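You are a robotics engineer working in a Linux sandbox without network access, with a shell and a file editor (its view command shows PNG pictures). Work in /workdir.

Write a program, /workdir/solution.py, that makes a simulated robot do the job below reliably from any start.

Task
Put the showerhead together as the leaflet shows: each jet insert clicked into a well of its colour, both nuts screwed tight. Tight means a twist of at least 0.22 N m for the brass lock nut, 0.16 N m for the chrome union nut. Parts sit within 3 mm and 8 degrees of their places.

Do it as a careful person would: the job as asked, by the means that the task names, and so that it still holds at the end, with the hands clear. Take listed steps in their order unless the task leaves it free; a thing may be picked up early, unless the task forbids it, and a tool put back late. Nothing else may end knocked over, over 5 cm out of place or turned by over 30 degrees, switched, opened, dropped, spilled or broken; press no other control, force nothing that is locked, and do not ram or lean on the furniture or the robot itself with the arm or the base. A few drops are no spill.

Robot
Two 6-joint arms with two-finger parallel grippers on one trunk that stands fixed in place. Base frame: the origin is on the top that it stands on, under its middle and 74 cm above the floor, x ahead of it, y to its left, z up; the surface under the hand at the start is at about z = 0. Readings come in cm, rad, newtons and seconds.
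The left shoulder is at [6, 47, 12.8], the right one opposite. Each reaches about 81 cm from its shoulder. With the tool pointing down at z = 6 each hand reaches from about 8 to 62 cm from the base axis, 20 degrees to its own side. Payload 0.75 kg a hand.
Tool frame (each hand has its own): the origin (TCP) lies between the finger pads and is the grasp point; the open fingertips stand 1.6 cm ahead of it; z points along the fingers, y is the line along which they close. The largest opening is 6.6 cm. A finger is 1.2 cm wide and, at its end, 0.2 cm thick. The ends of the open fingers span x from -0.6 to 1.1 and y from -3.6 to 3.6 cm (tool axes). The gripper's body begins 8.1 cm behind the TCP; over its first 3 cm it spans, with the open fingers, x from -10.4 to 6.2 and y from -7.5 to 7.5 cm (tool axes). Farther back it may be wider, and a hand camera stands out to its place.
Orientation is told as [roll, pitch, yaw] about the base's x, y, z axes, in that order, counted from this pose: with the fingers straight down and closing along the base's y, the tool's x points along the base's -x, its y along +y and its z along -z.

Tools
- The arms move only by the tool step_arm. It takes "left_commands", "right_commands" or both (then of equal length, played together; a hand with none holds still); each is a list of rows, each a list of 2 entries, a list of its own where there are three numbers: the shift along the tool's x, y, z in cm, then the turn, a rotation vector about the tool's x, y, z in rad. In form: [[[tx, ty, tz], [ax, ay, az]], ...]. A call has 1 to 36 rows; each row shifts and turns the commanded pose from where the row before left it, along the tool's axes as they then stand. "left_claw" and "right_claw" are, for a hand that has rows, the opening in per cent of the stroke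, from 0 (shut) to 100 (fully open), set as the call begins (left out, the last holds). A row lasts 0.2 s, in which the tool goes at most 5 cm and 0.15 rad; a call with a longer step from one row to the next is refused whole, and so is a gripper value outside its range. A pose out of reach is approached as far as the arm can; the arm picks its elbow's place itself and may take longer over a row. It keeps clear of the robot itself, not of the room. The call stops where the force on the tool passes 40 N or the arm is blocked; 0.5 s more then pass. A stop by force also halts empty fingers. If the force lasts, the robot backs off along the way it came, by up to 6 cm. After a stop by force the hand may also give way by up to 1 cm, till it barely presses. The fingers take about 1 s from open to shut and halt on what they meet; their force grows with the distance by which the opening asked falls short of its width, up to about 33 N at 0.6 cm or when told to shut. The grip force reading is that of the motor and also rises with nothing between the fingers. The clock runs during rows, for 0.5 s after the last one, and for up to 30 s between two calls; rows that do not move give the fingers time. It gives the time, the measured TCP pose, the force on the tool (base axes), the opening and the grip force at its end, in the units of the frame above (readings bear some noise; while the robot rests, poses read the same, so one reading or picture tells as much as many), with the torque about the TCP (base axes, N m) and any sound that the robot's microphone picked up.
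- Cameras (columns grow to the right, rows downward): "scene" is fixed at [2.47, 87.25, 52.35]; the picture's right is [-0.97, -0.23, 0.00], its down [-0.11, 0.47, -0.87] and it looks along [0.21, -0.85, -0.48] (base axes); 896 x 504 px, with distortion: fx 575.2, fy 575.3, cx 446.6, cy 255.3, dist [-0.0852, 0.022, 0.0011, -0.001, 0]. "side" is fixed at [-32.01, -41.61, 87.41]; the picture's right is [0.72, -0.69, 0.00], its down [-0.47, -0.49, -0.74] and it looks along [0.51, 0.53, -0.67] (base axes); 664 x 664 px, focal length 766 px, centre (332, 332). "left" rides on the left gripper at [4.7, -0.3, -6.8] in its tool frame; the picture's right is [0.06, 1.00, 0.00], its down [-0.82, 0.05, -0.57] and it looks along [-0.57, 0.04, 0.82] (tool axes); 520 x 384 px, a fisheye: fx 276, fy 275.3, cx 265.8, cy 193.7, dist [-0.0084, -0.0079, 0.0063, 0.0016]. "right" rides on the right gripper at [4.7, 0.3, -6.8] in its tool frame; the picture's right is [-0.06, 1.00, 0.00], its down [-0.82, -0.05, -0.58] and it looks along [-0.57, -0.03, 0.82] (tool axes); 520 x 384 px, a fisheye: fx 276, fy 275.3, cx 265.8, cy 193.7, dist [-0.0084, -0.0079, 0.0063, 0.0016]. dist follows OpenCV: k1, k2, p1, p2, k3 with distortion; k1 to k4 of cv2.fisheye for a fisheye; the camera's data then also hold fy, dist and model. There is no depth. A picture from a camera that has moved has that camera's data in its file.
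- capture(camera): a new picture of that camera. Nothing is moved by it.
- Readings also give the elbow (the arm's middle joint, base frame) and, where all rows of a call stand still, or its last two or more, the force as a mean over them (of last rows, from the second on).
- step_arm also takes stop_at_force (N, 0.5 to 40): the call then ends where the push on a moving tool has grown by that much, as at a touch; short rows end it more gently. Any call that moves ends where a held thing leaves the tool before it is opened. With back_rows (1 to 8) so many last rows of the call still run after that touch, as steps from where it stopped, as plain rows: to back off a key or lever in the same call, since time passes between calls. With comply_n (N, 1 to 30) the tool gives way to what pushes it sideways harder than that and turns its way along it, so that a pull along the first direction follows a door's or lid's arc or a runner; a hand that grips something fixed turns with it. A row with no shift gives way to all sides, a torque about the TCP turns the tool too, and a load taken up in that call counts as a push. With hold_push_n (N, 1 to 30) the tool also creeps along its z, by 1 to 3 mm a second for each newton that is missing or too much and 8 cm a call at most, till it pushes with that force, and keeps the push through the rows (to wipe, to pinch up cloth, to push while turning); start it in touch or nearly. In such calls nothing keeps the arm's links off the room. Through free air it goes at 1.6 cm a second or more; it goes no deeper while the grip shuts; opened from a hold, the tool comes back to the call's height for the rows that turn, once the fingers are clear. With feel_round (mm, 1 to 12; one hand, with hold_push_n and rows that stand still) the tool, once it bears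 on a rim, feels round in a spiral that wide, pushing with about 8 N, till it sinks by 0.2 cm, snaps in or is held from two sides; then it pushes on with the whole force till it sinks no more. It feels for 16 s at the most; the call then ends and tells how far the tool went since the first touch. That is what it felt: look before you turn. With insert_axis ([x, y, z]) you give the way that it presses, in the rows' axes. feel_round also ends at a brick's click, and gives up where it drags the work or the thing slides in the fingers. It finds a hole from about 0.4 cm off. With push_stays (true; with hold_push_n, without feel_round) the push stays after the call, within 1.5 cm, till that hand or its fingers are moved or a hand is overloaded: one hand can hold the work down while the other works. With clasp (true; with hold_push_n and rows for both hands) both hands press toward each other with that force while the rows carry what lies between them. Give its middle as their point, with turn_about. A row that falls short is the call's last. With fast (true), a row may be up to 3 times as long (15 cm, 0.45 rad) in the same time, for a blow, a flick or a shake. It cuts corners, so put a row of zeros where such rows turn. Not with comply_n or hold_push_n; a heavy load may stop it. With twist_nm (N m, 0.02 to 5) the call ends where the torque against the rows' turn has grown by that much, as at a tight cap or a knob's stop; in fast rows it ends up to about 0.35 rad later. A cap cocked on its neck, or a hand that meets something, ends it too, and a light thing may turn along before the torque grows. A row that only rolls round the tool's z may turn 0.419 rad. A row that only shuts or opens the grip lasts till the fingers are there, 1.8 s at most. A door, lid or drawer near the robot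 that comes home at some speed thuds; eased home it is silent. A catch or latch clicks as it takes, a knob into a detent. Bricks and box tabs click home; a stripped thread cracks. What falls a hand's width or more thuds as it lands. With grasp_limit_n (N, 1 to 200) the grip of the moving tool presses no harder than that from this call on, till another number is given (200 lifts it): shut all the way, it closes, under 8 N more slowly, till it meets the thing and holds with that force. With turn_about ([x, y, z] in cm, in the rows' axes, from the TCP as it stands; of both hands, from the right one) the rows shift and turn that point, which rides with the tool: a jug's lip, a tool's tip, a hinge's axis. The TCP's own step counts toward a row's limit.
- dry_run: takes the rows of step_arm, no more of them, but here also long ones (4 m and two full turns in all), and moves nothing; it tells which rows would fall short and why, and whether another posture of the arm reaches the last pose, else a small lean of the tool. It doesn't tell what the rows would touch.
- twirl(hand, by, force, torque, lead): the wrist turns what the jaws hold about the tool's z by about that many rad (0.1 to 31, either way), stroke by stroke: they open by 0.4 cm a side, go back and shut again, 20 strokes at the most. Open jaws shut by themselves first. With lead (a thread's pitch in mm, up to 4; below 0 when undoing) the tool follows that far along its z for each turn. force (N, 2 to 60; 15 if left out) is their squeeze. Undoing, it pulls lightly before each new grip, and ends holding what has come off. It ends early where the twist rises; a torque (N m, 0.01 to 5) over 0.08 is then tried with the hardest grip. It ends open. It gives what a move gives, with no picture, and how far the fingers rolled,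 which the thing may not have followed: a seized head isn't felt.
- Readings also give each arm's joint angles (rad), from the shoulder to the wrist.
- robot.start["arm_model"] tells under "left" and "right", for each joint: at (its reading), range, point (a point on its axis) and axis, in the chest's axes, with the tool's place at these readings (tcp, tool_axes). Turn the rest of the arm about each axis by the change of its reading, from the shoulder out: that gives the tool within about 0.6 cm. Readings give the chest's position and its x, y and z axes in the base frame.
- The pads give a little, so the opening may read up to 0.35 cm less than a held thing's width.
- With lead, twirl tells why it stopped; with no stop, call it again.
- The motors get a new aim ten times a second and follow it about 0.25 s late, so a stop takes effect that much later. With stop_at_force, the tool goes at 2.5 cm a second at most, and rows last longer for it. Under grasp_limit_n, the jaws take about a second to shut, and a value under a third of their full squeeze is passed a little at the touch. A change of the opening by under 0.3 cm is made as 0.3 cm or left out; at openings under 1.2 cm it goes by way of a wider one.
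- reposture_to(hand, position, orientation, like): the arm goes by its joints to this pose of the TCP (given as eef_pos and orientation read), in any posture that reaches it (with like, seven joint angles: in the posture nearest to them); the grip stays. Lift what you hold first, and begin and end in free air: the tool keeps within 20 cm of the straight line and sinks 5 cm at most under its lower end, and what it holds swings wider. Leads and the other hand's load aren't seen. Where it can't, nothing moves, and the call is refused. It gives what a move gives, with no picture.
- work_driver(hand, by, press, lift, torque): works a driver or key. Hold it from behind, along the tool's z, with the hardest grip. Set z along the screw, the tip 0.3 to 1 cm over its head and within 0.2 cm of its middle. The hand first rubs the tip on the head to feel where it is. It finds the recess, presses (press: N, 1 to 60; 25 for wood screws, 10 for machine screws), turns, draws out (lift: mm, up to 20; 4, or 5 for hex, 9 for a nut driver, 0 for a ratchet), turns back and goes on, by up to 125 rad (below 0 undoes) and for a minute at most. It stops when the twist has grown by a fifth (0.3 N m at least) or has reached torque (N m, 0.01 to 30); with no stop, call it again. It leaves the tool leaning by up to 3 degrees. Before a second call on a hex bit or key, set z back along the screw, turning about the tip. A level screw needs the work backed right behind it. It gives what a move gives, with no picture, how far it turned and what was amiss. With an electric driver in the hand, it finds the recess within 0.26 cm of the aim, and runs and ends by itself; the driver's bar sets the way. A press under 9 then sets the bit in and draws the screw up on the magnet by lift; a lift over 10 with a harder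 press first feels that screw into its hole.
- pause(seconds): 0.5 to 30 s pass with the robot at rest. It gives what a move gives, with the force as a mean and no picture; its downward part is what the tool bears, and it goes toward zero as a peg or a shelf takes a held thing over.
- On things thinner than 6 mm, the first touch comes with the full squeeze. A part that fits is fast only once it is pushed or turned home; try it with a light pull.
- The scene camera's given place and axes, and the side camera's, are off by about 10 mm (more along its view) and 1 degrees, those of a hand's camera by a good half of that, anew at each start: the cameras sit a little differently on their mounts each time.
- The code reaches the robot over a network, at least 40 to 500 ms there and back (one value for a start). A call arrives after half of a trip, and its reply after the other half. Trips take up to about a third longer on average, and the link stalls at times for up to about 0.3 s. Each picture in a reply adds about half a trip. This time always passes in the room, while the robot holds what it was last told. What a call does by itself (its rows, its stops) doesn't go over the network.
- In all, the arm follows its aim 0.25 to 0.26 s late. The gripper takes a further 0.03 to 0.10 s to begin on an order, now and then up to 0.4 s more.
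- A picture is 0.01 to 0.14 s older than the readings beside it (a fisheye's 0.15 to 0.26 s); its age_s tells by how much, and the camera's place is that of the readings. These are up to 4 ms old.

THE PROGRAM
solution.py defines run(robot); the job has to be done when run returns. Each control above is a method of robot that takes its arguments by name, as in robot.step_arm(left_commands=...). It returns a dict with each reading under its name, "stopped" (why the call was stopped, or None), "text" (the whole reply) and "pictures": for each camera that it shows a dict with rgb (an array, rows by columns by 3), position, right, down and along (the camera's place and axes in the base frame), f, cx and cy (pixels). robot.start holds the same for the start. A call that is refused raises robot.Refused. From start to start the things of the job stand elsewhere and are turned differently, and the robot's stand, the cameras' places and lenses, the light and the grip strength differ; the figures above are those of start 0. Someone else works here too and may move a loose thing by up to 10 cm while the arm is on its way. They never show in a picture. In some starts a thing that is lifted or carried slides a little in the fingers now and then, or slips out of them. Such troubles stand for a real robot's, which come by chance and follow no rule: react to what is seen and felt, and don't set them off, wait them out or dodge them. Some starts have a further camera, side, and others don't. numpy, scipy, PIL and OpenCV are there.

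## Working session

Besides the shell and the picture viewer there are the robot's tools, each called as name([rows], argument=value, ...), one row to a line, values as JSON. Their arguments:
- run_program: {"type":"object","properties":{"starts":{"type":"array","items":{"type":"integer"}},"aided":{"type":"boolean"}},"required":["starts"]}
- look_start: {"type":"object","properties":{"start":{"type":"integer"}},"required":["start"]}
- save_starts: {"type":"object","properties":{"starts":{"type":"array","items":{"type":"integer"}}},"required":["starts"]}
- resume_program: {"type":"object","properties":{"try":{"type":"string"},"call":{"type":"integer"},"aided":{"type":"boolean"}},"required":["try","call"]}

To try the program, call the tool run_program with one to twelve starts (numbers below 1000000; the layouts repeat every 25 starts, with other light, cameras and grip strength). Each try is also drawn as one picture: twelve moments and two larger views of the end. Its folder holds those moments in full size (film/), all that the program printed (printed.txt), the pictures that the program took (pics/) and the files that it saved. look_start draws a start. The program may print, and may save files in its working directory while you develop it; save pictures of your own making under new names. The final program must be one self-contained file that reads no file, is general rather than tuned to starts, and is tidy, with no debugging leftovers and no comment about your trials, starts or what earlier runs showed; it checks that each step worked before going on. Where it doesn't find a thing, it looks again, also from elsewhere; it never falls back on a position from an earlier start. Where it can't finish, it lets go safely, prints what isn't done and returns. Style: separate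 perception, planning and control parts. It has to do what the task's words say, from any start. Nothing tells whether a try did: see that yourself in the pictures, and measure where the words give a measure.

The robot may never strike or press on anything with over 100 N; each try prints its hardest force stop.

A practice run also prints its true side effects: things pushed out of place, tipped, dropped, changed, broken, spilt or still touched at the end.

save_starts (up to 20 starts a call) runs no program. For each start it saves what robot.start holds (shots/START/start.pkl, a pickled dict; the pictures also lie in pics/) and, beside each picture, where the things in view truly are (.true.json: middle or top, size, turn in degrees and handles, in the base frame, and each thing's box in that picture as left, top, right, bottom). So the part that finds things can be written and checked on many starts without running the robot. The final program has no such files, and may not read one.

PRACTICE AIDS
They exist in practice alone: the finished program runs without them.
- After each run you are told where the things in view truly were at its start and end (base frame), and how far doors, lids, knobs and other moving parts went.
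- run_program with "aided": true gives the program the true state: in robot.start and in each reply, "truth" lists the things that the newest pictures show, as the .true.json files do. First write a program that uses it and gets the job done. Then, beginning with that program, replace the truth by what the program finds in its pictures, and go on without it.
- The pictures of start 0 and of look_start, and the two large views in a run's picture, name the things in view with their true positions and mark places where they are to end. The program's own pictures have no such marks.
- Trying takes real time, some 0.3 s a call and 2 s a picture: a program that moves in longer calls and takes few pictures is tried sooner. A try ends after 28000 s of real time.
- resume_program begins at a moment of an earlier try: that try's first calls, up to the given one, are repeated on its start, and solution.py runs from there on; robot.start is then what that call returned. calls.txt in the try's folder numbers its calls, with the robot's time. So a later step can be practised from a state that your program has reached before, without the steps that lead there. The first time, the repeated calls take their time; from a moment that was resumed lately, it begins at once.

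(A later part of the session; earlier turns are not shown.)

run_program(starts=[338,339,340,341,342,343,344,345,346,347,348,349])

```text
start 338: the program ran to its end; ended at 1939 s after 875 calls; force stops 0; side effects: none; picture: runs/054_start338/film.png
truly, at the start (base frame, cm): spreader disc middle [39.0, 32.5, 1.8], turned -90.0 degrees; back shell middle [39.2, -11.5, 3.3], turned -90.0 degrees; rubber washer middle [41.5, 22.5, 2.1], turned -90.0 degrees; red strainer middle [25.1, 35.9, 1.6], turned -102.0 degrees; brass swivel middle [27.7, 40.9, 3.1], turned 100.0 degrees; orange jet insert middle [11.8, -9.6, 1.0], turned 16.0 degrees; green jet insert middle [21.5, -19.0, 1.9], turned 47.0 degrees; orange jet insert middle [18.4, -6.3, 1.4], turned 171.0 degrees; green jet insert middle [17.2, 10.6, 1.2], turned 92.0 degrees; orange jet insert middle [30.4, -23.9, 1.2], turned -178.0 degrees; green jet insert middle [22.0, 14.8, 1.9], turned -91.0 degrees; brass lock nut middle [19.6, 28.1, 2.2], turned 71.0 degrees; chrome union nut middle [17.8, 34.3, 2.1], turned 108.0 degrees; face plate middle [33.1, 10.0, 4.6], turned -90.0 degrees; blue work board middle [33.0, 10.0, 1.1], turned -90.0 degrees; showerhead leaflet middle [59.6, 4.1, 13.3], turned -94.0 degrees
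truly, at the end (base frame, cm): spreader disc middle [34.2, 9.8, 4.2], turned -122.0 degrees; back shell middle [34.2, 9.7, 4.3], turned -47.0 degrees; rubber washer middle [34.2, 9.8, 6.9], turned -108.0 degrees; red strainer middle [34.2, 9.7, 10.0], turned -134.0 degrees; brass swivel middle [34.2, 9.8, 11.8], turned 54.0 degrees; orange jet insert middle [36.5, 13.4, 2.4], turned -21.0 degrees; green jet insert middle [32.2, 13.6, 2.4], turned 44.0 degrees; orange jet insert middle [29.9, 9.9, 2.4], turned -175.0 degrees; green jet insert middle [31.9, 6.1, 2.4], turned 84.0 degrees; orange jet insert middle [36.2, 6.0, 2.4], turned -98.0 degrees; green jet insert middle [38.5, 9.6, 2.4], turned -30.0 degrees; brass lock nut middle [34.2, 9.8, 8.5], turned 56.0 degrees; chrome union nut middle [34.2, 9.8, 10.5], turned 25.0 degrees; orange t-shirt middle [35.6, 61.8, 3.2], its own corners (two of the hem, then the upper outer ends) [[36.0, 53.9, 0.1], [35.2, 61.1, 0.1], [45.4, 66.7, 0.1], [27.9, 56.3, 0.1]], the middle of its top edge [37.9, 70.2, 0.5], 20% lying open; face plate middle [33.1, 9.8, 4.6], turned -92.0 degrees; blue work board middle [33.0, 10.0, 1.1], turned -90.0 degrees
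green jet insert: it is not where it was
The showerhead is put together.

start 339: the program ran to its end; ended at 1829 s after 900 calls; force stops 0; side effects: none; picture: runs/054_start339/film.png
truly, at the start (base frame, cm): spreader disc middle [42.4, 39.4, 1.8], turned -97.0 degrees; back shell middle [39.2, -11.5, 3.3], turned -90.0 degrees; rubber washer middle [41.5, 22.5, 2.1], turned -90.0 degrees; red strainer middle [15.1, 21.5, 0.7], turned -21.0 degrees; brass swivel middle [27.1, 32.0, 3.1], turned 90.0 degrees; orange jet insert middle [10.7, -7.5, 1.0], turned 91.0 degrees; green jet insert middle [27.3, -7.9, 1.9], turned -118.0 degrees; orange jet insert middle [13.5, -2.9, 1.0], turned -43.0 degrees; green jet insert middle [28.3, -22.3, 1.3], turned 29.0 degrees; orange jet insert middle [19.9, -20.4, 1.9], turned 150.0 degrees; green jet insert middle [28.0, -14.5, 1.9], turned -90.0 degrees; brass lock nut middle [23.7, 42.5, 1.8], turned 133.0 degrees; chrome union nut middle [12.8, 32.0, 1.6], turned -153.0 degrees; orange t-shirt middle [35.6, 61.8, 3.2], its own corners (two of the hem, then the upper outer ends) [[36.0, 53.9, 0.1], [35.2, 61.1, 0.1], [45.4, 66.7, 0.1], [27.9, 56.3, 0.1]], the middle of its top edge [37.9, 70.2, 0.5], 20% lying open; face plate middle [33.1, 10.0, 4.6], turned -90.0 degrees
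truly, at the end (base frame, cm): spreader disc middle [34.2, 9.8, 4.2], turned -132.0 degrees; back shell middle [34.2, 9.8, 4.3], turned -60.0 degrees; rubber washer middle [34.2, 9.8, 6.9], turned -100.0 degrees; red strainer middle [34.2, 9.8, 10.0], turned -10.0 degrees; brass swivel middle [34.3, 9.8, 11.8], turned 65.0 degrees; orange jet insert middle [29.9, 10.0, 2.4], turned 173.0 degrees; green jet insert middle [38.5, 9.7, 2.4], turned -39.0 degrees; orange jet insert middle [36.5, 13.5, 2.4], turned -84.0 degrees; green jet insert middle [31.9, 6.2, 2.4], turned -39.0 degrees; orange jet insert middle [36.2, 6.0, 2.4], turned 166.0 degrees; green jet insert middle [32.2, 13.6, 2.4], turned -68.0 degrees; brass lock nut middle [34.2, 9.8, 8.5], turned 27.0 degrees; chrome union nut middle [34.2, 9.8, 10.5], turned -155.0 degrees; orange t-shirt middle [35.6, 61.8, 3.2], its own corners (two of the hem, then the upper outer ends) [[36.0, 53.9, 0.1], [35.2, 61.1, 0.1], [45.4, 66.7, 0.1], [27.9, 56.3, 0.1]], the middle of its top edge [37.9, 70.2, 0.5], 20% lying open; face plate middle [33.1, 9.9, 4.6], turned -92.0 degrees; blue work board middle [33.0, 10.0, 1.1], turned -90.0 degrees
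spreader disc: the spreader disc slipped out of the fingers
back shell: it is not where it was
The showerhead is put together.

start 340: the program ran to its end; ended at 1779 s after 827 calls; force stops 0; side effects: none; picture: runs/054_start340/film.png
truly, at the start (base frame, cm): spreader disc middle [41.4, 40.7, 1.8], turned 33.0 degrees; back shell middle [39.2, -11.5, 3.3], turned -90.0 degrees; rubber washer middle [41.5, 22.5, 2.1], turned -90.0 degrees; red strainer middle [28.7, 40.8, 1.6], turned -95.0 degrees; brass swivel middle [25.3, 45.4, 2.2], turned 14.0 degrees; orange jet insert middle [14.2, 3.1, 1.0], turned -6.0 degrees; green jet insert middle [23.0, -19.3, 1.9], turned 58.0 degrees; orange jet insert middle [11.2, -2.9, 1.0], turned 72.0 degrees; green jet insert middle [28.2, -19.5, 1.9], turned 54.0 degrees; orange jet insert middle [22.7, -14.5, 1.9], turned -90.0 degrees; green jet insert middle [29.1, -7.9, 1.9], turned -64.0 degrees; brass lock nut middle [13.2, 21.7, 1.3], turned -28.0 degrees; chrome union nut middle [30.2, 24.7, 2.5], turned -7.0 degrees; face plate middle [33.1, 10.0, 4.6], turned -90.0 degrees; blue work board middle [33.0, 10.0, 1.1], turned -90.0 degrees; orange t-shirt middle [35.6, 61.8, 3.2], its own corners (two of the hem, then the upper outer ends) [[36.0, 53.9, 0.1], [35.2, 61.1, 0.1], [45.4, 66.7, 0.1], [27.9, 56.3, 0.1]], the middle of its top edge [37.9, 70.2, 0.5], 20% lying open
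truly, at the end (base frame, cm): spreader disc middle [34.1, 9.8, 4.2], turned -10.0 degrees; back shell middle [34.1, 9.8, 4.3], turned -48.0 degrees; rubber washer middle [34.1, 9.9, 6.9], turned -78.0 degrees; red strainer middle [34.1, 9.9, 10.0], turned -140.0 degrees; brass swivel middle [34.2, 9.8, 11.8], turned -43.0 degrees; orange jet insert middle [36.4, 13.5, 2.4], turned -44.0 degrees; green jet insert middle [32.1, 13.6, 2.4], turned 76.0 degrees; orange jet insert middle [29.8, 9.9, 2.4], turned 139.0 degrees; green jet insert middle [31.9, 6.2, 2.4], turned 20.0 degrees; orange jet insert middle [36.2, 6.1, 2.4], turned -75.0 degrees; green jet insert middle [38.4, 9.8, 2.4], turned 60.0 degrees; brass lock nut middle [34.1, 9.9, 8.5], turned -24.0 degrees; chrome union nut middle [34.1, 9.9, 10.5], turned -84.0 degrees; orange t-shirt middle [35.6, 61.8, 3.2], its own corners (two of the hem, then the upper outer ends) [[36.0, 53.9, 0.1], [35.2, 61.1, 0.1], [45.4, 66.7, 0.1], [27.9, 56.3, 0.1]], the middle of its top edge [37.9, 70.2, 0.5], 20% lying open; face plate middle [33.0, 9.9, 4.6], turned -91.0 degrees; blue work board middle [33.0, 9.9, 1.1], turned -90.0 degrees
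The showerhead is put together.

start 341: the program ran to its end; ended at 1654 s after 796 calls; force stops 0; side effects: none; picture: runs/054_start341/film.png
truly, at the start (base frame, cm): spreader disc middle [40.9, 36.2, 1.8], turned 178.0 degrees; back shell middle [39.2, -11.5, 3.3], turned -90.0 degrees; rubber washer middle [41.5, 22.5, 2.1], turned -90.0 degrees; red strainer middle [29.4, 27.1, 1.6], turned 160.0 degrees; brass swivel middle [16.6, 33.1, 2.2], turned -83.0 degrees; orange jet insert middle [13.5, 7.4, 1.0], turned 63.0 degrees; green jet insert middle [21.5, 14.4, 1.9], turned -30.0 degrees; orange jet insert middle [21.6, -0.9, 1.9], turned -34.0 degrees; green jet insert middle [28.1, -9.8, 1.9], turned -148.0 degrees; orange jet insert middle [29.1, -19.9, 1.9], turned 26.0 degrees; green jet insert middle [22.9, -18.3, 1.9], turned -4.0 degrees; brass lock nut middle [8.7, 22.2, 1.3], turned -60.0 degrees; chrome union nut middle [9.9, 34.2, 1.6], turned 157.0 degrees; face plate middle [33.1, 10.0, 4.6], turned -90.0 degrees; blue work board middle [33.0, 10.0, 1.1], turned -90.0 degrees; showerhead leaflet middle [61.4, 7.5, 13.3], turned -93.0 degrees
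truly, at the end (base frame, cm): spreader disc middle [34.2, 9.8, 4.2], turned 142.0 degrees; back shell middle [34.2, 9.8, 4.3], turned -51.0 degrees; rubber washer middle [34.2, 9.8, 6.9], turned -108.0 degrees; red strainer middle [34.2, 9.7, 10.0], turned 140.0 degrees; brass swivel middle [34.2, 9.7, 11.8], turned -90.0 degrees; orange jet insert middle [29.9, 9.9, 2.4], turned 140.0 degrees; green jet insert middle [38.5, 9.6, 2.4], turned 33.0 degrees; orange jet insert middle [36.5, 13.4, 2.4], turned -86.0 degrees; green jet insert middle [32.2, 13.6, 2.4], turned -101.0 degrees; green jet insert middle [31.9, 6.1, 2.4], turned -46.0 degrees; brass lock nut middle [34.2, 9.8, 8.5], turned -45.0 degrees; chrome union nut middle [34.2, 9.8, 10.5], turned 171.0 degrees; orange t-shirt middle [35.6, 61.8, 3.2], its own corners (two of the hem, then the upper outer ends) [[36.0, 53.9, 0.1], [35.2, 61.1, 0.1], [45.4, 66.7, 0.1], [27.9, 56.3, 0.1]], the middle of its top edge [37.9, 70.2, 0.5], 20% lying open; face plate middle [33.1, 9.8, 4.6], turned -92.0 degrees; blue work board middle [33.0, 10.0, 1.1], turned -90.0 degrees
orange jet insert: it is not where it was
The showerhead is put together.

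start 342: the program ran to its end; ended at 1438 s after 785 calls; force stops 0; side effects: none; picture: runs/054_start342/film.png
truly, at the start (base frame, cm): spreader disc middle [37.8, 38.7, 1.8], turned 56.0 degrees; back shell middle [39.5, -7.2, 3.3], turned -105.0 degrees; rubber washer middle [41.5, 22.5, 2.1], turned -90.0 degrees; red strainer middle [23.5, 40.1, 1.6], turned 12.0 degrees; brass swivel middle [20.5, 31.7, 3.1], turned -160.0 degrees; orange jet insert middle [11.4, -2.1, 1.0], turned 168.0 degrees; green jet insert middle [28.0, -2.5, 1.9], turned -90.0 degrees; orange jet insert middle [13.6, 5.3, 1.0], turned 82.0 degrees; green jet insert middle [21.2, 15.6, 1.9], turned 60.0 degrees; orange jet insert middle [26.0, -22.2, 1.4], turned 79.0 degrees; green jet insert middle [34.5, -18.5, 1.9], turned -13.0 degrees; brass lock nut middle [32.0, 26.3, 2.2], turned 104.0 degrees; chrome union nut middle [14.4, 22.5, 1.6], turned 77.0 degrees; face plate middle [33.1, 10.0, 4.6], turned -90.0 degrees; blue work board middle [33.0, 10.0, 1.1], turned -90.0 degrees; orange t-shirt middle [35.6, 61.8, 3.2], its own corners (two of the hem, then the upper outer ends) [[36.0, 53.9, 0.1], [35.2, 61.1, 0.1], [45.4, 66.7, 0.1], [27.9, 56.3, 0.1]], the middle of its top edge [37.9, 70.2, 0.5], 20% lying open
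truly, at the end (base frame, cm): spreader disc middle [34.2, 9.8, 4.2], turned 16.0 degrees; back shell middle [34.2, 9.8, 4.3], turned -70.0 degrees; rubber washer middle [34.1, 9.8, 6.9], turned -111.0 degrees; red strainer middle [34.2, 9.8, 10.0], turned -25.0 degrees; brass swivel middle [34.2, 9.8, 11.8], turned -174.0 degrees; orange jet insert middle [29.9, 9.9, 2.4], turned -141.0 degrees; green jet insert middle [38.5, 9.6, 2.4], turned -26.0 degrees; orange jet insert middle [36.5, 13.4, 2.4], turned 39.0 degrees; green jet insert middle [32.2, 13.6, 2.4], turned 63.0 degrees; orange jet insert middle [36.2, 6.0, 2.4], turned 66.0 degrees; green jet insert middle [31.9, 6.1, 2.4], turned -41.0 degrees; brass lock nut middle [34.2, 9.8, 8.5], turned 70.0 degrees; chrome union nut middle [34.2, 9.8, 10.5], turned 91.0 degrees; orange t-shirt middle [35.6, 61.8, 3.2], its own corners (two of the hem, then the upper outer ends) [[36.0, 53.9, 0.1], [35.2, 61.1, 0.1], [45.4, 66.7, 0.1], [27.9, 56.3, 0.1]], the middle of its top edge [37.9, 70.2, 0.5], 20% lying open; face plate middle [33.1, 9.8, 4.6], turned -92.0 degrees; blue work board middle [33.0, 10.0, 1.1], turned -90.0 degrees
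The showerhead is put together.

start 343: the program ran to its end; ended at 1843 s after 900 calls; force stops 0; side effects: none; picture: runs/054_start343/film.png
truly, at the start (base frame, cm): spreader disc middle [39.5, 41.4, 1.7], turned -39.0 degrees; back shell middle [39.2, -11.5, 3.3], turned -90.0 degrees; rubber washer middle [41.5, 22.5, 2.1], turned -90.0 degrees; red strainer middle [20.5, 20.2, 1.6], turned -150.0 degrees; brass swivel middle [12.9, 34.7, 1.1], turned 126.0 degrees; orange jet insert middle [10.0, 5.5, 1.0], turned -142.0 degrees; green jet insert middle [16.9, -23.4, 1.2], turned 178.0 degrees; orange jet insert middle [12.8, -0.3, 1.0], turned -60.0 degrees; green jet insert middle [20.0, 15.7, 1.9], turned 169.0 degrees; orange jet insert middle [20.7, -14.6, 1.9], turned 69.0 degrees; green jet insert middle [26.6, -19.6, 1.9], turned 48.0 degrees; brass lock nut middle [20.0, 28.0, 2.2], turned 151.0 degrees; chrome union nut middle [9.4, 23.9, 1.6], turned -50.0 degrees; face plate middle [33.1, 10.0, 4.6], turned -90.0 degrees; blue work board middle [33.0, 10.0, 1.1], turned -90.0 degrees; showerhead leaflet middle [60.6, 2.6, 13.3], turned -93.0 degrees
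truly, at the end (base frame, cm): spreader disc middle [34.2, 9.7, 4.2], turned -75.0 degrees; back shell middle [34.2, 9.7, 4.3], turned -51.0 degrees; rubber washer middle [34.2, 9.7, 6.9], turned -109.0 degrees; red strainer middle [34.2, 9.7, 10.0], turned -148.0 degrees; brass swivel middle [34.2, 9.8, 11.8], turned 104.0 degrees; orange jet insert middle [36.5, 13.4, 2.4], turned -150.0 degrees; green jet insert middle [32.0, 6.1, 2.4], turned 178.0 degrees; orange jet insert middle [29.9, 9.9, 2.4], turned 23.0 degrees; green jet insert middle [38.5, 9.6, 2.4], turned -126.0 degrees; orange jet insert middle [36.3, 6.0, 2.4], turned 82.0 degrees; brass lock nut middle [34.2, 9.8, 8.5], turned 135.0 degrees; chrome union nut middle [34.2, 9.8, 10.5], turned -28.0 degrees; orange t-shirt middle [35.6, 61.8, 3.2], its own corners (two of the hem, then the upper outer ends) [[36.0, 53.9, 0.1], [35.2, 61.1, 0.1], [45.4, 66.7, 0.1], [27.9, 56.3, 0.1]], the middle of its top edge [37.9, 70.2, 0.5], 20% lying open; face plate middle [33.1, 9.8, 4.6], turned -92.0 degrees; blue work board middle [33.0, 10.0, 1.1], turned -90.0 degrees
orange jet insert: it is not where it was
spreader disc: the spreader disc slipped out of the fingers
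The showerhead is put together.

start 344: the program ran to its end; ended at 1638 s after 821 calls; force stops 0; side effects: none; picture: runs/054_start344/film.png
truly, at the start (base frame, cm): spreader disc middle [40.4, 33.7, 1.8], turned 5.0 degrees; back shell middle [39.2, -11.5, 3.3], turned -90.0 degrees; rubber washer middle [41.5, 22.5, 2.1], turned -90.0 degrees; red strainer middle [28.9, 20.5, 1.6], turned 80.0 degrees; brass swivel middle [26.1, 35.0, 3.1], turned 91.0 degrees; orange jet insert middle [24.0, 0.4, 1.9], turned 1.0 degrees; green jet insert middle [25.6, -20.5, 1.9], turned -1.0 degrees; orange jet insert middle [20.2, -7.8, 1.9], turned 163.0 degrees; green jet insert middle [29.2, -6.5, 1.9], turned 16.0 degrees; orange jet insert middle [20.9, -18.8, 1.9], turned 146.0 degrees; green jet insert middle [28.9, -13.1, 1.9], turned 120.0 degrees; brass lock nut middle [9.8, 31.0, 1.3], turned 38.0 degrees; chrome union nut middle [15.0, 24.6, 1.6], turned 178.0 degrees; face plate middle [33.1, 10.0, 4.6], turned -90.0 degrees; blue work board middle [33.0, 10.0, 1.1], turned -90.0 degrees; showerhead leaflet middle [60.1, 13.9, 13.3], turned -91.0 degrees
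truly, at the end (base frame, cm): spreader disc middle [34.3, 9.7, 4.2], turned -29.0 degrees; back shell middle [34.3, 9.7, 4.3], turned -51.0 degrees; rubber washer middle [34.3, 9.7, 6.9], turned -109.0 degrees; red strainer middle [34.3, 9.7, 10.0], turned 68.0 degrees; brass swivel middle [34.3, 9.7, 11.8], turned 63.0 degrees; orange jet insert middle [30.0, 9.9, 2.4], turned 67.0 degrees; green jet insert middle [32.0, 6.1, 2.4], turned -40.0 degrees; orange jet insert middle [36.5, 13.4, 2.4], turned 115.0 degrees; green jet insert middle [38.5, 9.6, 2.4], turned 94.0 degrees; orange jet insert middle [36.3, 5.9, 2.4], turned 161.0 degrees; green jet insert middle [32.2, 13.5, 2.4], turned 175.0 degrees; brass lock nut middle [34.3, 9.7, 8.5], turned 64.0 degrees; chrome union nut middle [34.3, 9.7, 10.5], turned -172.0 degrees; orange t-shirt middle [35.6, 61.8, 3.2], its own corners (two of the hem, then the upper outer ends) [[36.0, 53.9, 0.1], [35.2, 61.1, 0.1], [45.4, 66.7, 0.1], [27.9, 56.3, 0.1]], the middle of its top edge [37.9, 70.2, 0.5], 20% lying open; face plate middle [33.2, 9.8, 4.6], turned -92.0 degrees; blue work board middle [33.1, 10.0, 1.1], turned -90.0 degrees
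brass lock nut: the brass lock nut slipped out of the fingers
The showerhead is put together.

start 345: the program ran to its end; ended at 1711 s after 847 calls; force stops 0; side effects: none; picture: runs/054_start345/film.png
truly, at the start (base frame, cm): spreader disc middle [39.6, 38.6, 1.8], turned -31.0 degrees; back shell middle [39.2, -11.5, 3.3], turned -90.0 degrees; rubber washer middle [41.5, 22.5, 2.1], turned -90.0 degrees; red strainer middle [20.3, 40.7, 1.6], turned 117.0 degrees; brass swivel middle [21.0, 30.0, 3.1], turned -77.0 degrees; orange jet insert middle [16.8, -1.0, 1.2], turned -87.0 degrees; green jet insert middle [28.4, -12.9, 1.9], turned -105.0 degrees; orange jet insert middle [11.7, 4.8, 1.0], turned -132.0 degrees; green jet insert middle [20.3, 10.9, 1.9], turned 48.0 degrees; orange jet insert middle [21.4, -22.2, 1.3], turned 179.0 degrees; green jet insert middle [27.9, -20.1, 1.9], turned 136.0 degrees; brass lock nut middle [14.0, 24.5, 1.3], turned -73.0 degrees; chrome union nut middle [23.4, 24.0, 2.5], turned 117.0 degrees; face plate middle [33.1, 10.0, 4.6], turned -90.0 degrees; blue work board middle [33.0, 10.0, 1.1], turned -90.0 degrees; orange t-shirt middle [35.6, 61.8, 3.2], its own corners (two of the hem, then the upper outer ends) [[36.0, 53.9, 0.1], [35.2, 61.1, 0.1], [45.4, 66.7, 0.1], [27.9, 56.3, 0.1]], the middle of its top edge [37.9, 70.2, 0.5], 20% lying open
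truly, at the end (base frame, cm): spreader disc middle [34.2, 9.9, 4.2], turned -70.0 degrees; back shell middle [34.1, 9.9, 4.3], turned -49.0 degrees; rubber washer middle [34.2, 9.9, 6.9], turned -110.0 degrees; red strainer middle [34.1, 9.8, 10.0], turned 81.0 degrees; brass swivel middle [34.1, 9.8, 11.8], turned -92.0 degrees; orange jet insert middle [36.2, 6.1, 2.4], turned 154.0 degrees; green jet insert middle [32.1, 13.7, 2.4], turned -52.0 degrees; orange jet insert middle [36.4, 13.5, 2.4], turned -179.0 degrees; green jet insert middle [38.4, 9.8, 2.4], turned 120.0 degrees; orange jet insert middle [29.8, 10.0, 2.4], turned -136.0 degrees; green jet insert middle [31.9, 6.2, 2.4], turned 119.0 degrees; brass lock nut middle [34.1, 9.9, 8.5], turned -72.0 degrees; chrome union nut middle [34.1, 9.9, 10.5], turned 107.0 degrees; orange t-shirt middle [35.6, 61.8, 3.2], its own corners (two of the hem, then the upper outer ends) [[36.0, 53.9, 0.1], [35.2, 61.1, 0.1], [45.4, 66.7, 0.1], [27.9, 56.3, 0.1]], the middle of its top edge [37.9, 70.2, 0.5], 20% lying open; face plate middle [33.0, 9.9, 4.6], turned -92.0 degrees; blue work board middle [33.0, 10.1, 1.1], turned -90.0 degrees
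The showerhead is put together.

start 346: the program ran to its end; ended at 1648 s after 813 calls; force stops 0; side effects: none; picture: runs/054_start346/film.png
truly, at the start (base frame, cm): spreader disc middle [37.7, 36.6, 1.8], turned -144.0 degrees; back shell middle [39.2, -11.5, 3.3], turned -90.0 degrees; rubber washer middle [41.5, 22.5, 2.1], turned -90.0 degrees; red strainer middle [23.8, 20.0, 1.6], turned 103.0 degrees; brass swivel middle [5.1, 22.2, 2.2], turned 51.0 degrees; orange jet insert middle [14.2, 7.7, 1.0], turned 159.0 degrees; green jet insert middle [28.6, -13.5, 1.9], turned 51.0 degrees; orange jet insert middle [17.7, 3.9, 1.2], turned -89.0 degrees; green jet insert middle [18.5, 16.4, 1.4], turned 40.0 degrees; orange jet insert middle [22.5, -20.8, 1.9], turned 116.0 degrees; green jet insert middle [29.2, -18.9, 1.9], turned 60.0 degrees; brass lock nut middle [19.8, 35.0, 2.2], turned 104.0 degrees; chrome union nut middle [24.0, 26.6, 2.5], turned 92.0 degrees; face plate middle [33.1, 10.0, 4.6], turned -90.0 degrees; blue work board middle [33.0, 10.0, 1.1], turned -90.0 degrees; showerhead leaflet middle [60.3, 13.3, 13.3], turned -90.0 degrees
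truly, at the end (base frame, cm): spreader disc middle [34.3, 9.6, 4.2], turned 180.0 degrees; back shell middle [34.3, 9.6, 4.3], turned -52.0 degrees; rubber washer middle [34.4, 9.6, 6.9], turned -109.0 degrees; red strainer middle [34.4, 9.7, 10.0], turned 100.0 degrees; brass swivel middle [34.3, 9.7, 11.8], turned 84.0 degrees; orange jet insert middle [36.6, 13.3, 2.4], turned 115.0 degrees; green jet insert middle [32.3, 13.4, 2.4], turned 85.0 degrees; orange jet insert middle [36.3, 5.8, 2.4], turned -99.0 degrees; green jet insert middle [38.6, 9.5, 2.4], turned 45.0 degrees; orange jet insert middle [30.0, 9.8, 2.4], turned -167.0 degrees; green jet insert middle [32.0, 6.0, 2.4], turned 25.0 degrees; brass lock nut middle [34.3, 9.6, 8.5], turned 75.0 degrees; chrome union nut middle [34.3, 9.6, 10.5], turned 53.0 degrees; orange t-shirt middle [35.6, 61.8, 3.2], its own corners (two of the hem, then the upper outer ends) [[36.0, 53.9, 0.1], [35.2, 61.1, 0.1], [45.4, 66.7, 0.1], [27.9, 56.3, 0.1]], the middle of its top edge [37.9, 70.2, 0.5], 20% lying open; face plate middle [33.2, 9.7, 4.6], turned -92.0 degrees; blue work board middle [33.1, 9.8, 1.1], turned -90.0 degrees
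The showerhead is put together.

start 347: the program ran to its end; ended at 1666 s after 864 calls; force stops 0; side effects: none; picture: runs/054_start347/film.png
truly, at the start (base frame, cm): spreader disc middle [40.8, 36.8, 1.8], turned 3.0 degrees; back shell middle [39.2, -11.5, 3.3], turned -90.0 degrees; rubber washer middle [41.5, 22.5, 2.1], turned -90.0 degrees; red strainer middle [11.8, 23.9, 0.7], turned -162.0 degrees; brass swivel middle [13.3, 30.7, 2.2], turned -128.0 degrees; orange jet insert middle [20.1, -7.7, 1.9], turned 101.0 degrees; green jet insert middle [23.0, -16.1, 1.9], turned 94.0 degrees; orange jet insert middle [15.4, -7.7, 1.0], turned -121.0 degrees; green jet insert middle [18.4, 11.6, 1.4], turned 80.0 degrees; orange jet insert middle [28.8, -16.3, 1.9], turned -115.0 degrees; green jet insert middle [23.4, -20.2, 1.9], turned -125.0 degrees; brass lock nut middle [30.2, 22.4, 2.2], turned 93.0 degrees; chrome union nut middle [24.6, 42.0, 2.2], turned 84.0 degrees; orange t-shirt middle [35.6, 61.8, 3.2], its own corners (two of the hem, then the upper outer ends) [[36.0, 53.9, 0.1], [35.2, 61.1, 0.1], [45.4, 66.7, 0.1], [27.9, 56.3, 0.1]], the middle of its top edge [37.9, 70.2, 0.5], 20% lying open
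truly, at the end (base frame, cm): spreader disc middle [34.3, 9.7, 4.2], turned -35.0 degrees; back shell middle [34.3, 9.7, 4.3], turned -52.0 degrees; rubber washer middle [34.2, 9.8, 6.9], turned -110.0 degrees; red strainer middle [34.3, 9.7, 10.0], turned -148.0 degrees; brass swivel middle [34.3, 9.7, 11.8], turned 178.0 degrees; orange jet insert middle [29.9, 9.9, 2.4], turned 173.0 degrees; green jet insert middle [32.2, 13.5, 2.4], turned 110.0 degrees; orange jet insert middle [36.5, 13.4, 2.4], turned 152.0 degrees; green jet insert middle [38.5, 9.6, 2.4], turned 86.0 degrees; orange jet insert middle [36.3, 6.0, 2.4], turned -95.0 degrees; green jet insert middle [32.0, 6.1, 2.4], turned -165.0 degrees; brass lock nut middle [34.2, 9.8, 8.5], turned 68.0 degrees; chrome union nut middle [34.2, 9.8, 10.5], turned 92.0 degrees; orange t-shirt middle [35.6, 61.8, 3.2], its own corners (two of the hem, then the upper outer ends) [[36.0, 53.9, 0.1], [35.2, 61.1, 0.1], [45.4, 66.7, 0.1], [27.9, 56.3, 0.1]], the middle of its top edge [37.9, 70.2, 0.5], 20% lying open; face plate middle [33.1, 9.8, 4.6], turned -92.0 degrees; blue work board middle [33.0, 10.0, 1.1], turned -90.0 degrees
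brass swivel: the brass swivel slipped out of the fingers
The showerhead is put together.

start 348: the program ran to its end; ended at 1825 s after 815 calls; force stops 0; side effects: none; picture: runs/054_start348/film.png
truly, at the start (base frame, cm): spreader disc middle [39.9, 34.6, 1.8], turned 161.0 degrees; back shell middle [40.1, -9.4, 3.3], turned 173.0 degrees; rubber washer middle [41.5, 22.5, 2.1], turned -90.0 degrees; red strainer middle [11.4, 20.9, 0.7], turned 126.0 degrees; brass swivel middle [28.5, 38.7, 3.1], turned 85.0 degrees; orange jet insert middle [21.9, -12.4, 1.9], turned 97.0 degrees; green jet insert middle [29.1, -7.9, 1.9], turned -124.0 degrees; orange jet insert middle [19.8, 7.5, 1.9], turned -155.0 degrees; green jet insert middle [26.7, -19.5, 1.9], turned -172.0 degrees; orange jet insert middle [27.1, -12.8, 1.9], turned 47.0 degrees; green jet insert middle [18.4, -17.3, 1.4], turned 102.0 degrees; brass lock nut middle [33.0, 22.5, 2.2], turned -90.0 degrees; chrome union nut middle [18.5, 30.2, 2.2], turned 65.0 degrees; orange t-shirt middle [35.6, 61.8, 3.2], its own corners (two of the hem, then the upper outer ends) [[36.0, 53.9, 0.1], [35.2, 61.1, 0.1], [45.4, 66.7, 0.1], [27.9, 56.3, 0.1]], the middle of its top edge [37.9, 70.2, 0.5], 20% lying open
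truly, at the end (base frame, cm): spreader disc middle [34.0, 10.0, 4.2], turned 126.0 degrees; back shell middle [33.9, 10.0, 4.3], turned -148.0 degrees; rubber washer middle [34.0, 10.0, 6.9], turned -156.0 degrees; red strainer middle [34.0, 10.0, 10.0], turned 146.0 degrees; brass swivel middle [34.0, 9.9, 11.8], turned 45.0 degrees; orange jet insert middle [29.7, 10.1, 2.4], turned 173.0 degrees; green jet insert middle [38.3, 9.9, 2.4], turned -13.0 degrees; orange jet insert middle [36.2, 13.7, 2.4], turned 156.0 degrees; green jet insert middle [31.9, 13.8, 2.4], turned -144.0 degrees; orange jet insert middle [36.1, 6.3, 2.4], turned 67.0 degrees; green jet insert middle [31.8, 6.3, 2.4], turned -44.0 degrees; brass lock nut middle [34.0, 10.0, 8.5], turned -102.0 degrees; chrome union nut middle [34.0, 10.0, 10.5], turned 35.0 degrees; orange t-shirt middle [35.6, 61.8, 3.2], its own corners (two of the hem, then the upper outer ends) [[36.0, 53.9, 0.1], [35.2, 61.1, 0.1], [45.4, 66.7, 0.1], [27.9, 56.3, 0.1]], the middle of its top edge [37.9, 70.2, 0.5], 20% lying open; face plate middle [32.9, 10.0, 4.6], turned -91.0 degrees; blue work board middle [33.0, 10.0, 1.1], turned -90.0 degrees
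green jet insert or orange jet insert: the orange jet insert slipped out of the fingers
rubber washer: it is not where it was
The showerhead is put together.

start 349: the program ran to its end; ended at 1593 s after 831 calls; force stops 0; side effects: none; picture: runs/054_start349/film.png
truly, at the start (base frame, cm): spreader disc middle [40.4, 35.5, 1.8], turned 72.0 degrees; back shell middle [39.2, -11.5, 3.3], turned -90.0 degrees; rubber washer middle [41.5, 22.5, 2.1], turned -90.0 degrees; red strainer middle [25.7, 35.8, 1.6], turned -143.0 degrees; brass swivel middle [21.2, 30.7, 3.1], turned -123.0 degrees; orange jet insert middle [20.1, -2.5, 1.9], turned 165.0 degrees; green jet insert middle [28.0, -2.5, 1.9], turned -90.0 degrees; orange jet insert middle [8.5, -0.8, 1.0], turned -2.0 degrees; green jet insert middle [20.9, -19.6, 1.9], turned -21.0 degrees; orange jet insert middle [29.0, -15.9, 1.9], turned -134.0 degrees; green jet insert middle [27.4, -8.7, 1.9], turned 133.0 degrees; brass lock nut middle [28.4, 24.6, 2.2], turned 132.0 degrees; chrome union nut middle [23.4, 45.1, 1.6], turned -104.0 degrees; orange t-shirt middle [35.6, 61.8, 3.2], its own corners (two of the hem, then the upper outer ends) [[36.0, 53.9, 0.1], [35.2, 61.1, 0.1], [45.4, 66.7, 0.1], [27.9, 56.3, 0.1]], the middle of its top edge [37.9, 70.2, 0.5], 20% lying open
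truly, at the end (base frame, cm): spreader disc middle [34.3, 9.8, 4.2], turned 36.0 degrees; back shell middle [34.2, 9.8, 4.3], turned -51.0 degrees; rubber washer middle [34.2, 9.8, 6.9], turned -108.0 degrees; red strainer middle [34.3, 9.8, 10.0], turned -173.0 degrees; brass swivel middle [34.3, 9.9, 11.8], turned -135.0 degrees; orange jet insert middle [36.5, 13.5, 2.4], turned 118.0 degrees; green jet insert middle [38.5, 9.7, 2.4], turned -25.0 degrees; orange jet insert middle [36.2, 6.0, 2.4], turned -6.0 degrees; green jet insert middle [31.9, 6.2, 2.4], turned -65.0 degrees; orange jet insert middle [29.9, 10.0, 2.4], turned -51.0 degrees; green jet insert middle [32.2, 13.6, 2.4], turned 151.0 degrees; brass lock nut middle [34.2, 9.8, 8.5], turned 108.0 degrees; chrome union nut middle [34.2, 9.8, 10.5], turned -158.0 degrees; orange t-shirt middle [35.6, 61.8, 3.2], its own corners (two of the hem, then the upper outer ends) [[36.0, 53.9, 0.1], [35.2, 61.1, 0.1], [45.4, 66.7, 0.1], [27.9, 56.3, 0.1]], the middle of its top edge [37.9, 70.2, 0.5], 20% lying open; face plate middle [33.1, 9.9, 4.6], turned -92.0 degrees; blue work board middle [33.0, 10.0, 1.1], turned -90.0 degrees
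The showerhead is put together.
```

```bash
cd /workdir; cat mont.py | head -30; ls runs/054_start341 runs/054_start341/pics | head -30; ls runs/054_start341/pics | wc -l
```

```text
import sys,cv2,numpy as np
def mont(files,out,cols=3,scale=1.0,crop=None):
    ims=[]
    for f in files:
        im=cv2.imread(f) if isinstance(f,str) else f
        if crop: im=im[crop[1]:crop[3],crop[0]:crop[2]]
        im=cv2.resize(im,None,fx=scale,fy=scale,interpolation=cv2.INTER_CUBIC if scale>1 else cv2.INTER_AREA)
        if isinstance(f,str): cv2.putText(im,f.split('/')[-1][:-4],(3,14),0,0.5,(0,255,255),1)
        ims.append(im)
    H=max(i.shape[0] for i in ims);W=max(i.shape[1] for i in ims)
    ims=[cv2.copyMakeBorder(i,0,H-i.shape[0],0,W-i.shape[1],0) for i in ims]
    while len(ims)%cols: ims.append(np.zeros_like(ims[0]))
    cv2.imwrite(out,np.vstack([np.hstack(ims[i:i+cols]) for i in range(0,len(ims),cols)]))
if __name__=='__main__':
    a=sys.argv[1:]; crop=None
    if a[3].startswith('c'): crop=[int(x) for x in a.pop(3)[1:].split(',')]
    mont(a[3:],a[0],int(a[1]),float(a[2]),crop)
runs/054_start341:
calls.txt
film
film.png
pics
printed.txt
solution.py

runs/054_start341/pics:
000_left.json
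000_left.png
000_right.json
000_right.png
000_scene.json
000_scene.png
000_side.json
000_side.png
007_left.json
007_left.png
011_left.json
011_left.png
014_left.json
014_left.png
018_left.json
018_left.png
022_left.json
022_left.png
029_right.json
029_right.png
033_right.json
252
```

```bash
cd /workdir && ls runs/054_start341/pics/*.png | xargs -n1 basename | tr '\n' ' '; echo; ls runs/054_start343/pics/*.png | xargs -n1 basename | tr '\n' ' '; ls runs/054_start341/film
```

```text
000_left.png 000_right.png 000_scene.png 000_side.png 007_left.png 011_left.png 014_left.png 018_left.png 022_left.png 029_right.png 033_right.png 037_right.png 041_right.png 045_right.png 049_right.png 051_right.png 058_left.png 061_left.png 063_left.png 067_left.png 070_left.png 073_left.png 082_left.png 086_left.png 097_left.png 106_left.png 110_left.png 113_left.png 117_left.png 126_left.png 130_left.png 140_left.png 149_left.png 151_left.png 155_left.png 167_left.png 171_left.png 183_left.png 194_left.png 196_left.png 202_right.png 210_right.png 213_right.png 227_left.png 235_left.png 238_left.png 250_left.png 259_left.png 261_left.png 266_right.png 274_right.png 277_right.png 289_left.png 304_left.png 307_left.png 316_left.png 324_left.png 326_left.png 332_right.png 339_right.png 342_right.png 354_left.png 367_left.png 370_left.png 380_left.png 391_left.png 393_left.png 396_left.png 404_left.png 407_left.png 420_left.png 427_left.png 429_left.png 434_right.png 441_right.png 445_right.png 458_left.png 466_left.png 469_left.png 479_left.png 486_left.png 489_left.png 492_left.png 499_left.png 502_left.png 519_left.png 521_left.png 524_left.png 531_left.png 535_left.png 543_left.png 547_left.png 562_left.png 573_left.png 591_left.png 603_left.png 631_left.png 633_left.png 636_left.png 644_left.png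 648_left.png 660_left.png 667_left.png 669_left.png 672_left.png 680_left.png 684_left.png 692_left.png 699_left.png 701_left.png 704_left.png 711_left.png 714_left.png 726_left.png 729_left.png 736_left.png 739_left.png 757_left.png 762_left.png 775_left.png 788_left.png 800_left.png 817_left.png 838_left.png 857_left.png 859_left.png 
000_left.png 000_right.png 000_scene.png 000_side.png 007_left.png 011_left.png 014_left.png 018_left.png 022_left.png 029_right.png 033_right.png 037_right.png 041_right.png 045_right.png 049_right.png 053_right.png 059_left.png 062_left.png 064_left.png 068_left.png 071_left.png 078_right.png 085_left.png 088_left.png 097_left.png 101_left.png 115_left.png 125_left.png 128_left.png 131_left.png 141_left.png 145_left.png 155_left.png 164_left.png 167_left.png 171_left.png 174_left.png 182_left.png 185_left.png 194_left.png 204_left.png 206_left.png 212_right.png 221_right.png 224_right.png 237_left.png 245_left.png 248_left.png 258_left.png 267_left.png 269_left.png 275_right.png 282_right.png 286_right.png 301_left.png 308_left.png 311_left.png 324_left.png 333_left.png 335_left.png 340_right.png 350_right.png 353_right.png 366_right.png 371_left.png 379_left.png 382_left.png 392_left.png 402_left.png 404_left.png 407_left.png 410_left.png 417_left.png 422_left.png 424_left.png 426_left.png 428_left.png 430_left.png 432_left.png 435_left.png 439_left.png 446_left.png 449_left.png 451_left.png 454_left.png 469_left.png 476_left.png 478_left.png 484_right.png 494_right.png 497_right.png 511_left.png 519_left.png 522_left.png 532_left.png 540_left.png 542_left.png 545_left.png 555_left.png 558_left.png 575_left.png 577_left.png 580_left.png 583_left.png 591_left.png 594_left.png 603_left.png 607_left.png 618_left.png 633_left.png 646_left.png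 657_left.png 681_left.png 683_left.png 686_left.png 693_left.png 696_left.png 705_left.png 713_left.png 715_left.png 718_left.png 721_left.png 730_left.png 733_left.png 745_left.png 748_left.png 751_left.png 766_left.png 770_left.png 782_left.png 785_left.png 792_left.png 795_left.png 809_left.png 816_left.png 818_left.png 821_left.png 828_left.png 831_left.png 851_left.png 855_left.png 867_left.png 878_left.png 892_left.png 904_left.png 934_left.png 964_left.png 966_left.png 00_0s.png
01_50s.png
02_103s.png
03_153s.png
04_241s.png
05_377s.png
06_581s.png
07_756s.png
08_936s.png
09_1101s.png
10_1361s.png
11_1654s.png
```

View /workdir/runs/054_start341/film.png

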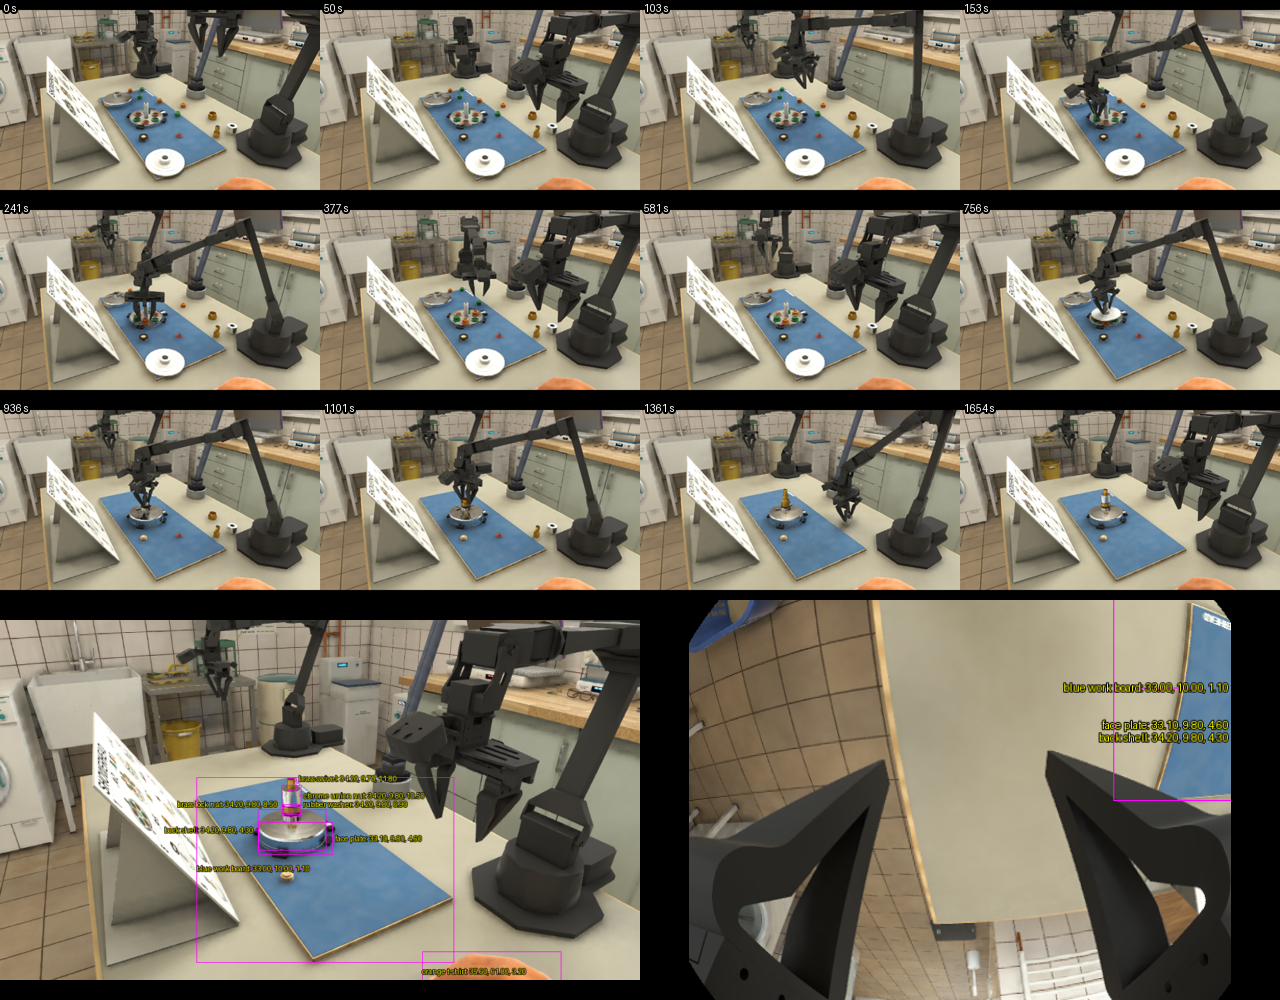

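```bash
cd /workdir && python3 mont.py v/chk054.png 2 1.0 runs/054_start341/pics/{391,393}_left.png runs/054_start343/pics/{402,404}_left.png
```

```text
(no output)
```

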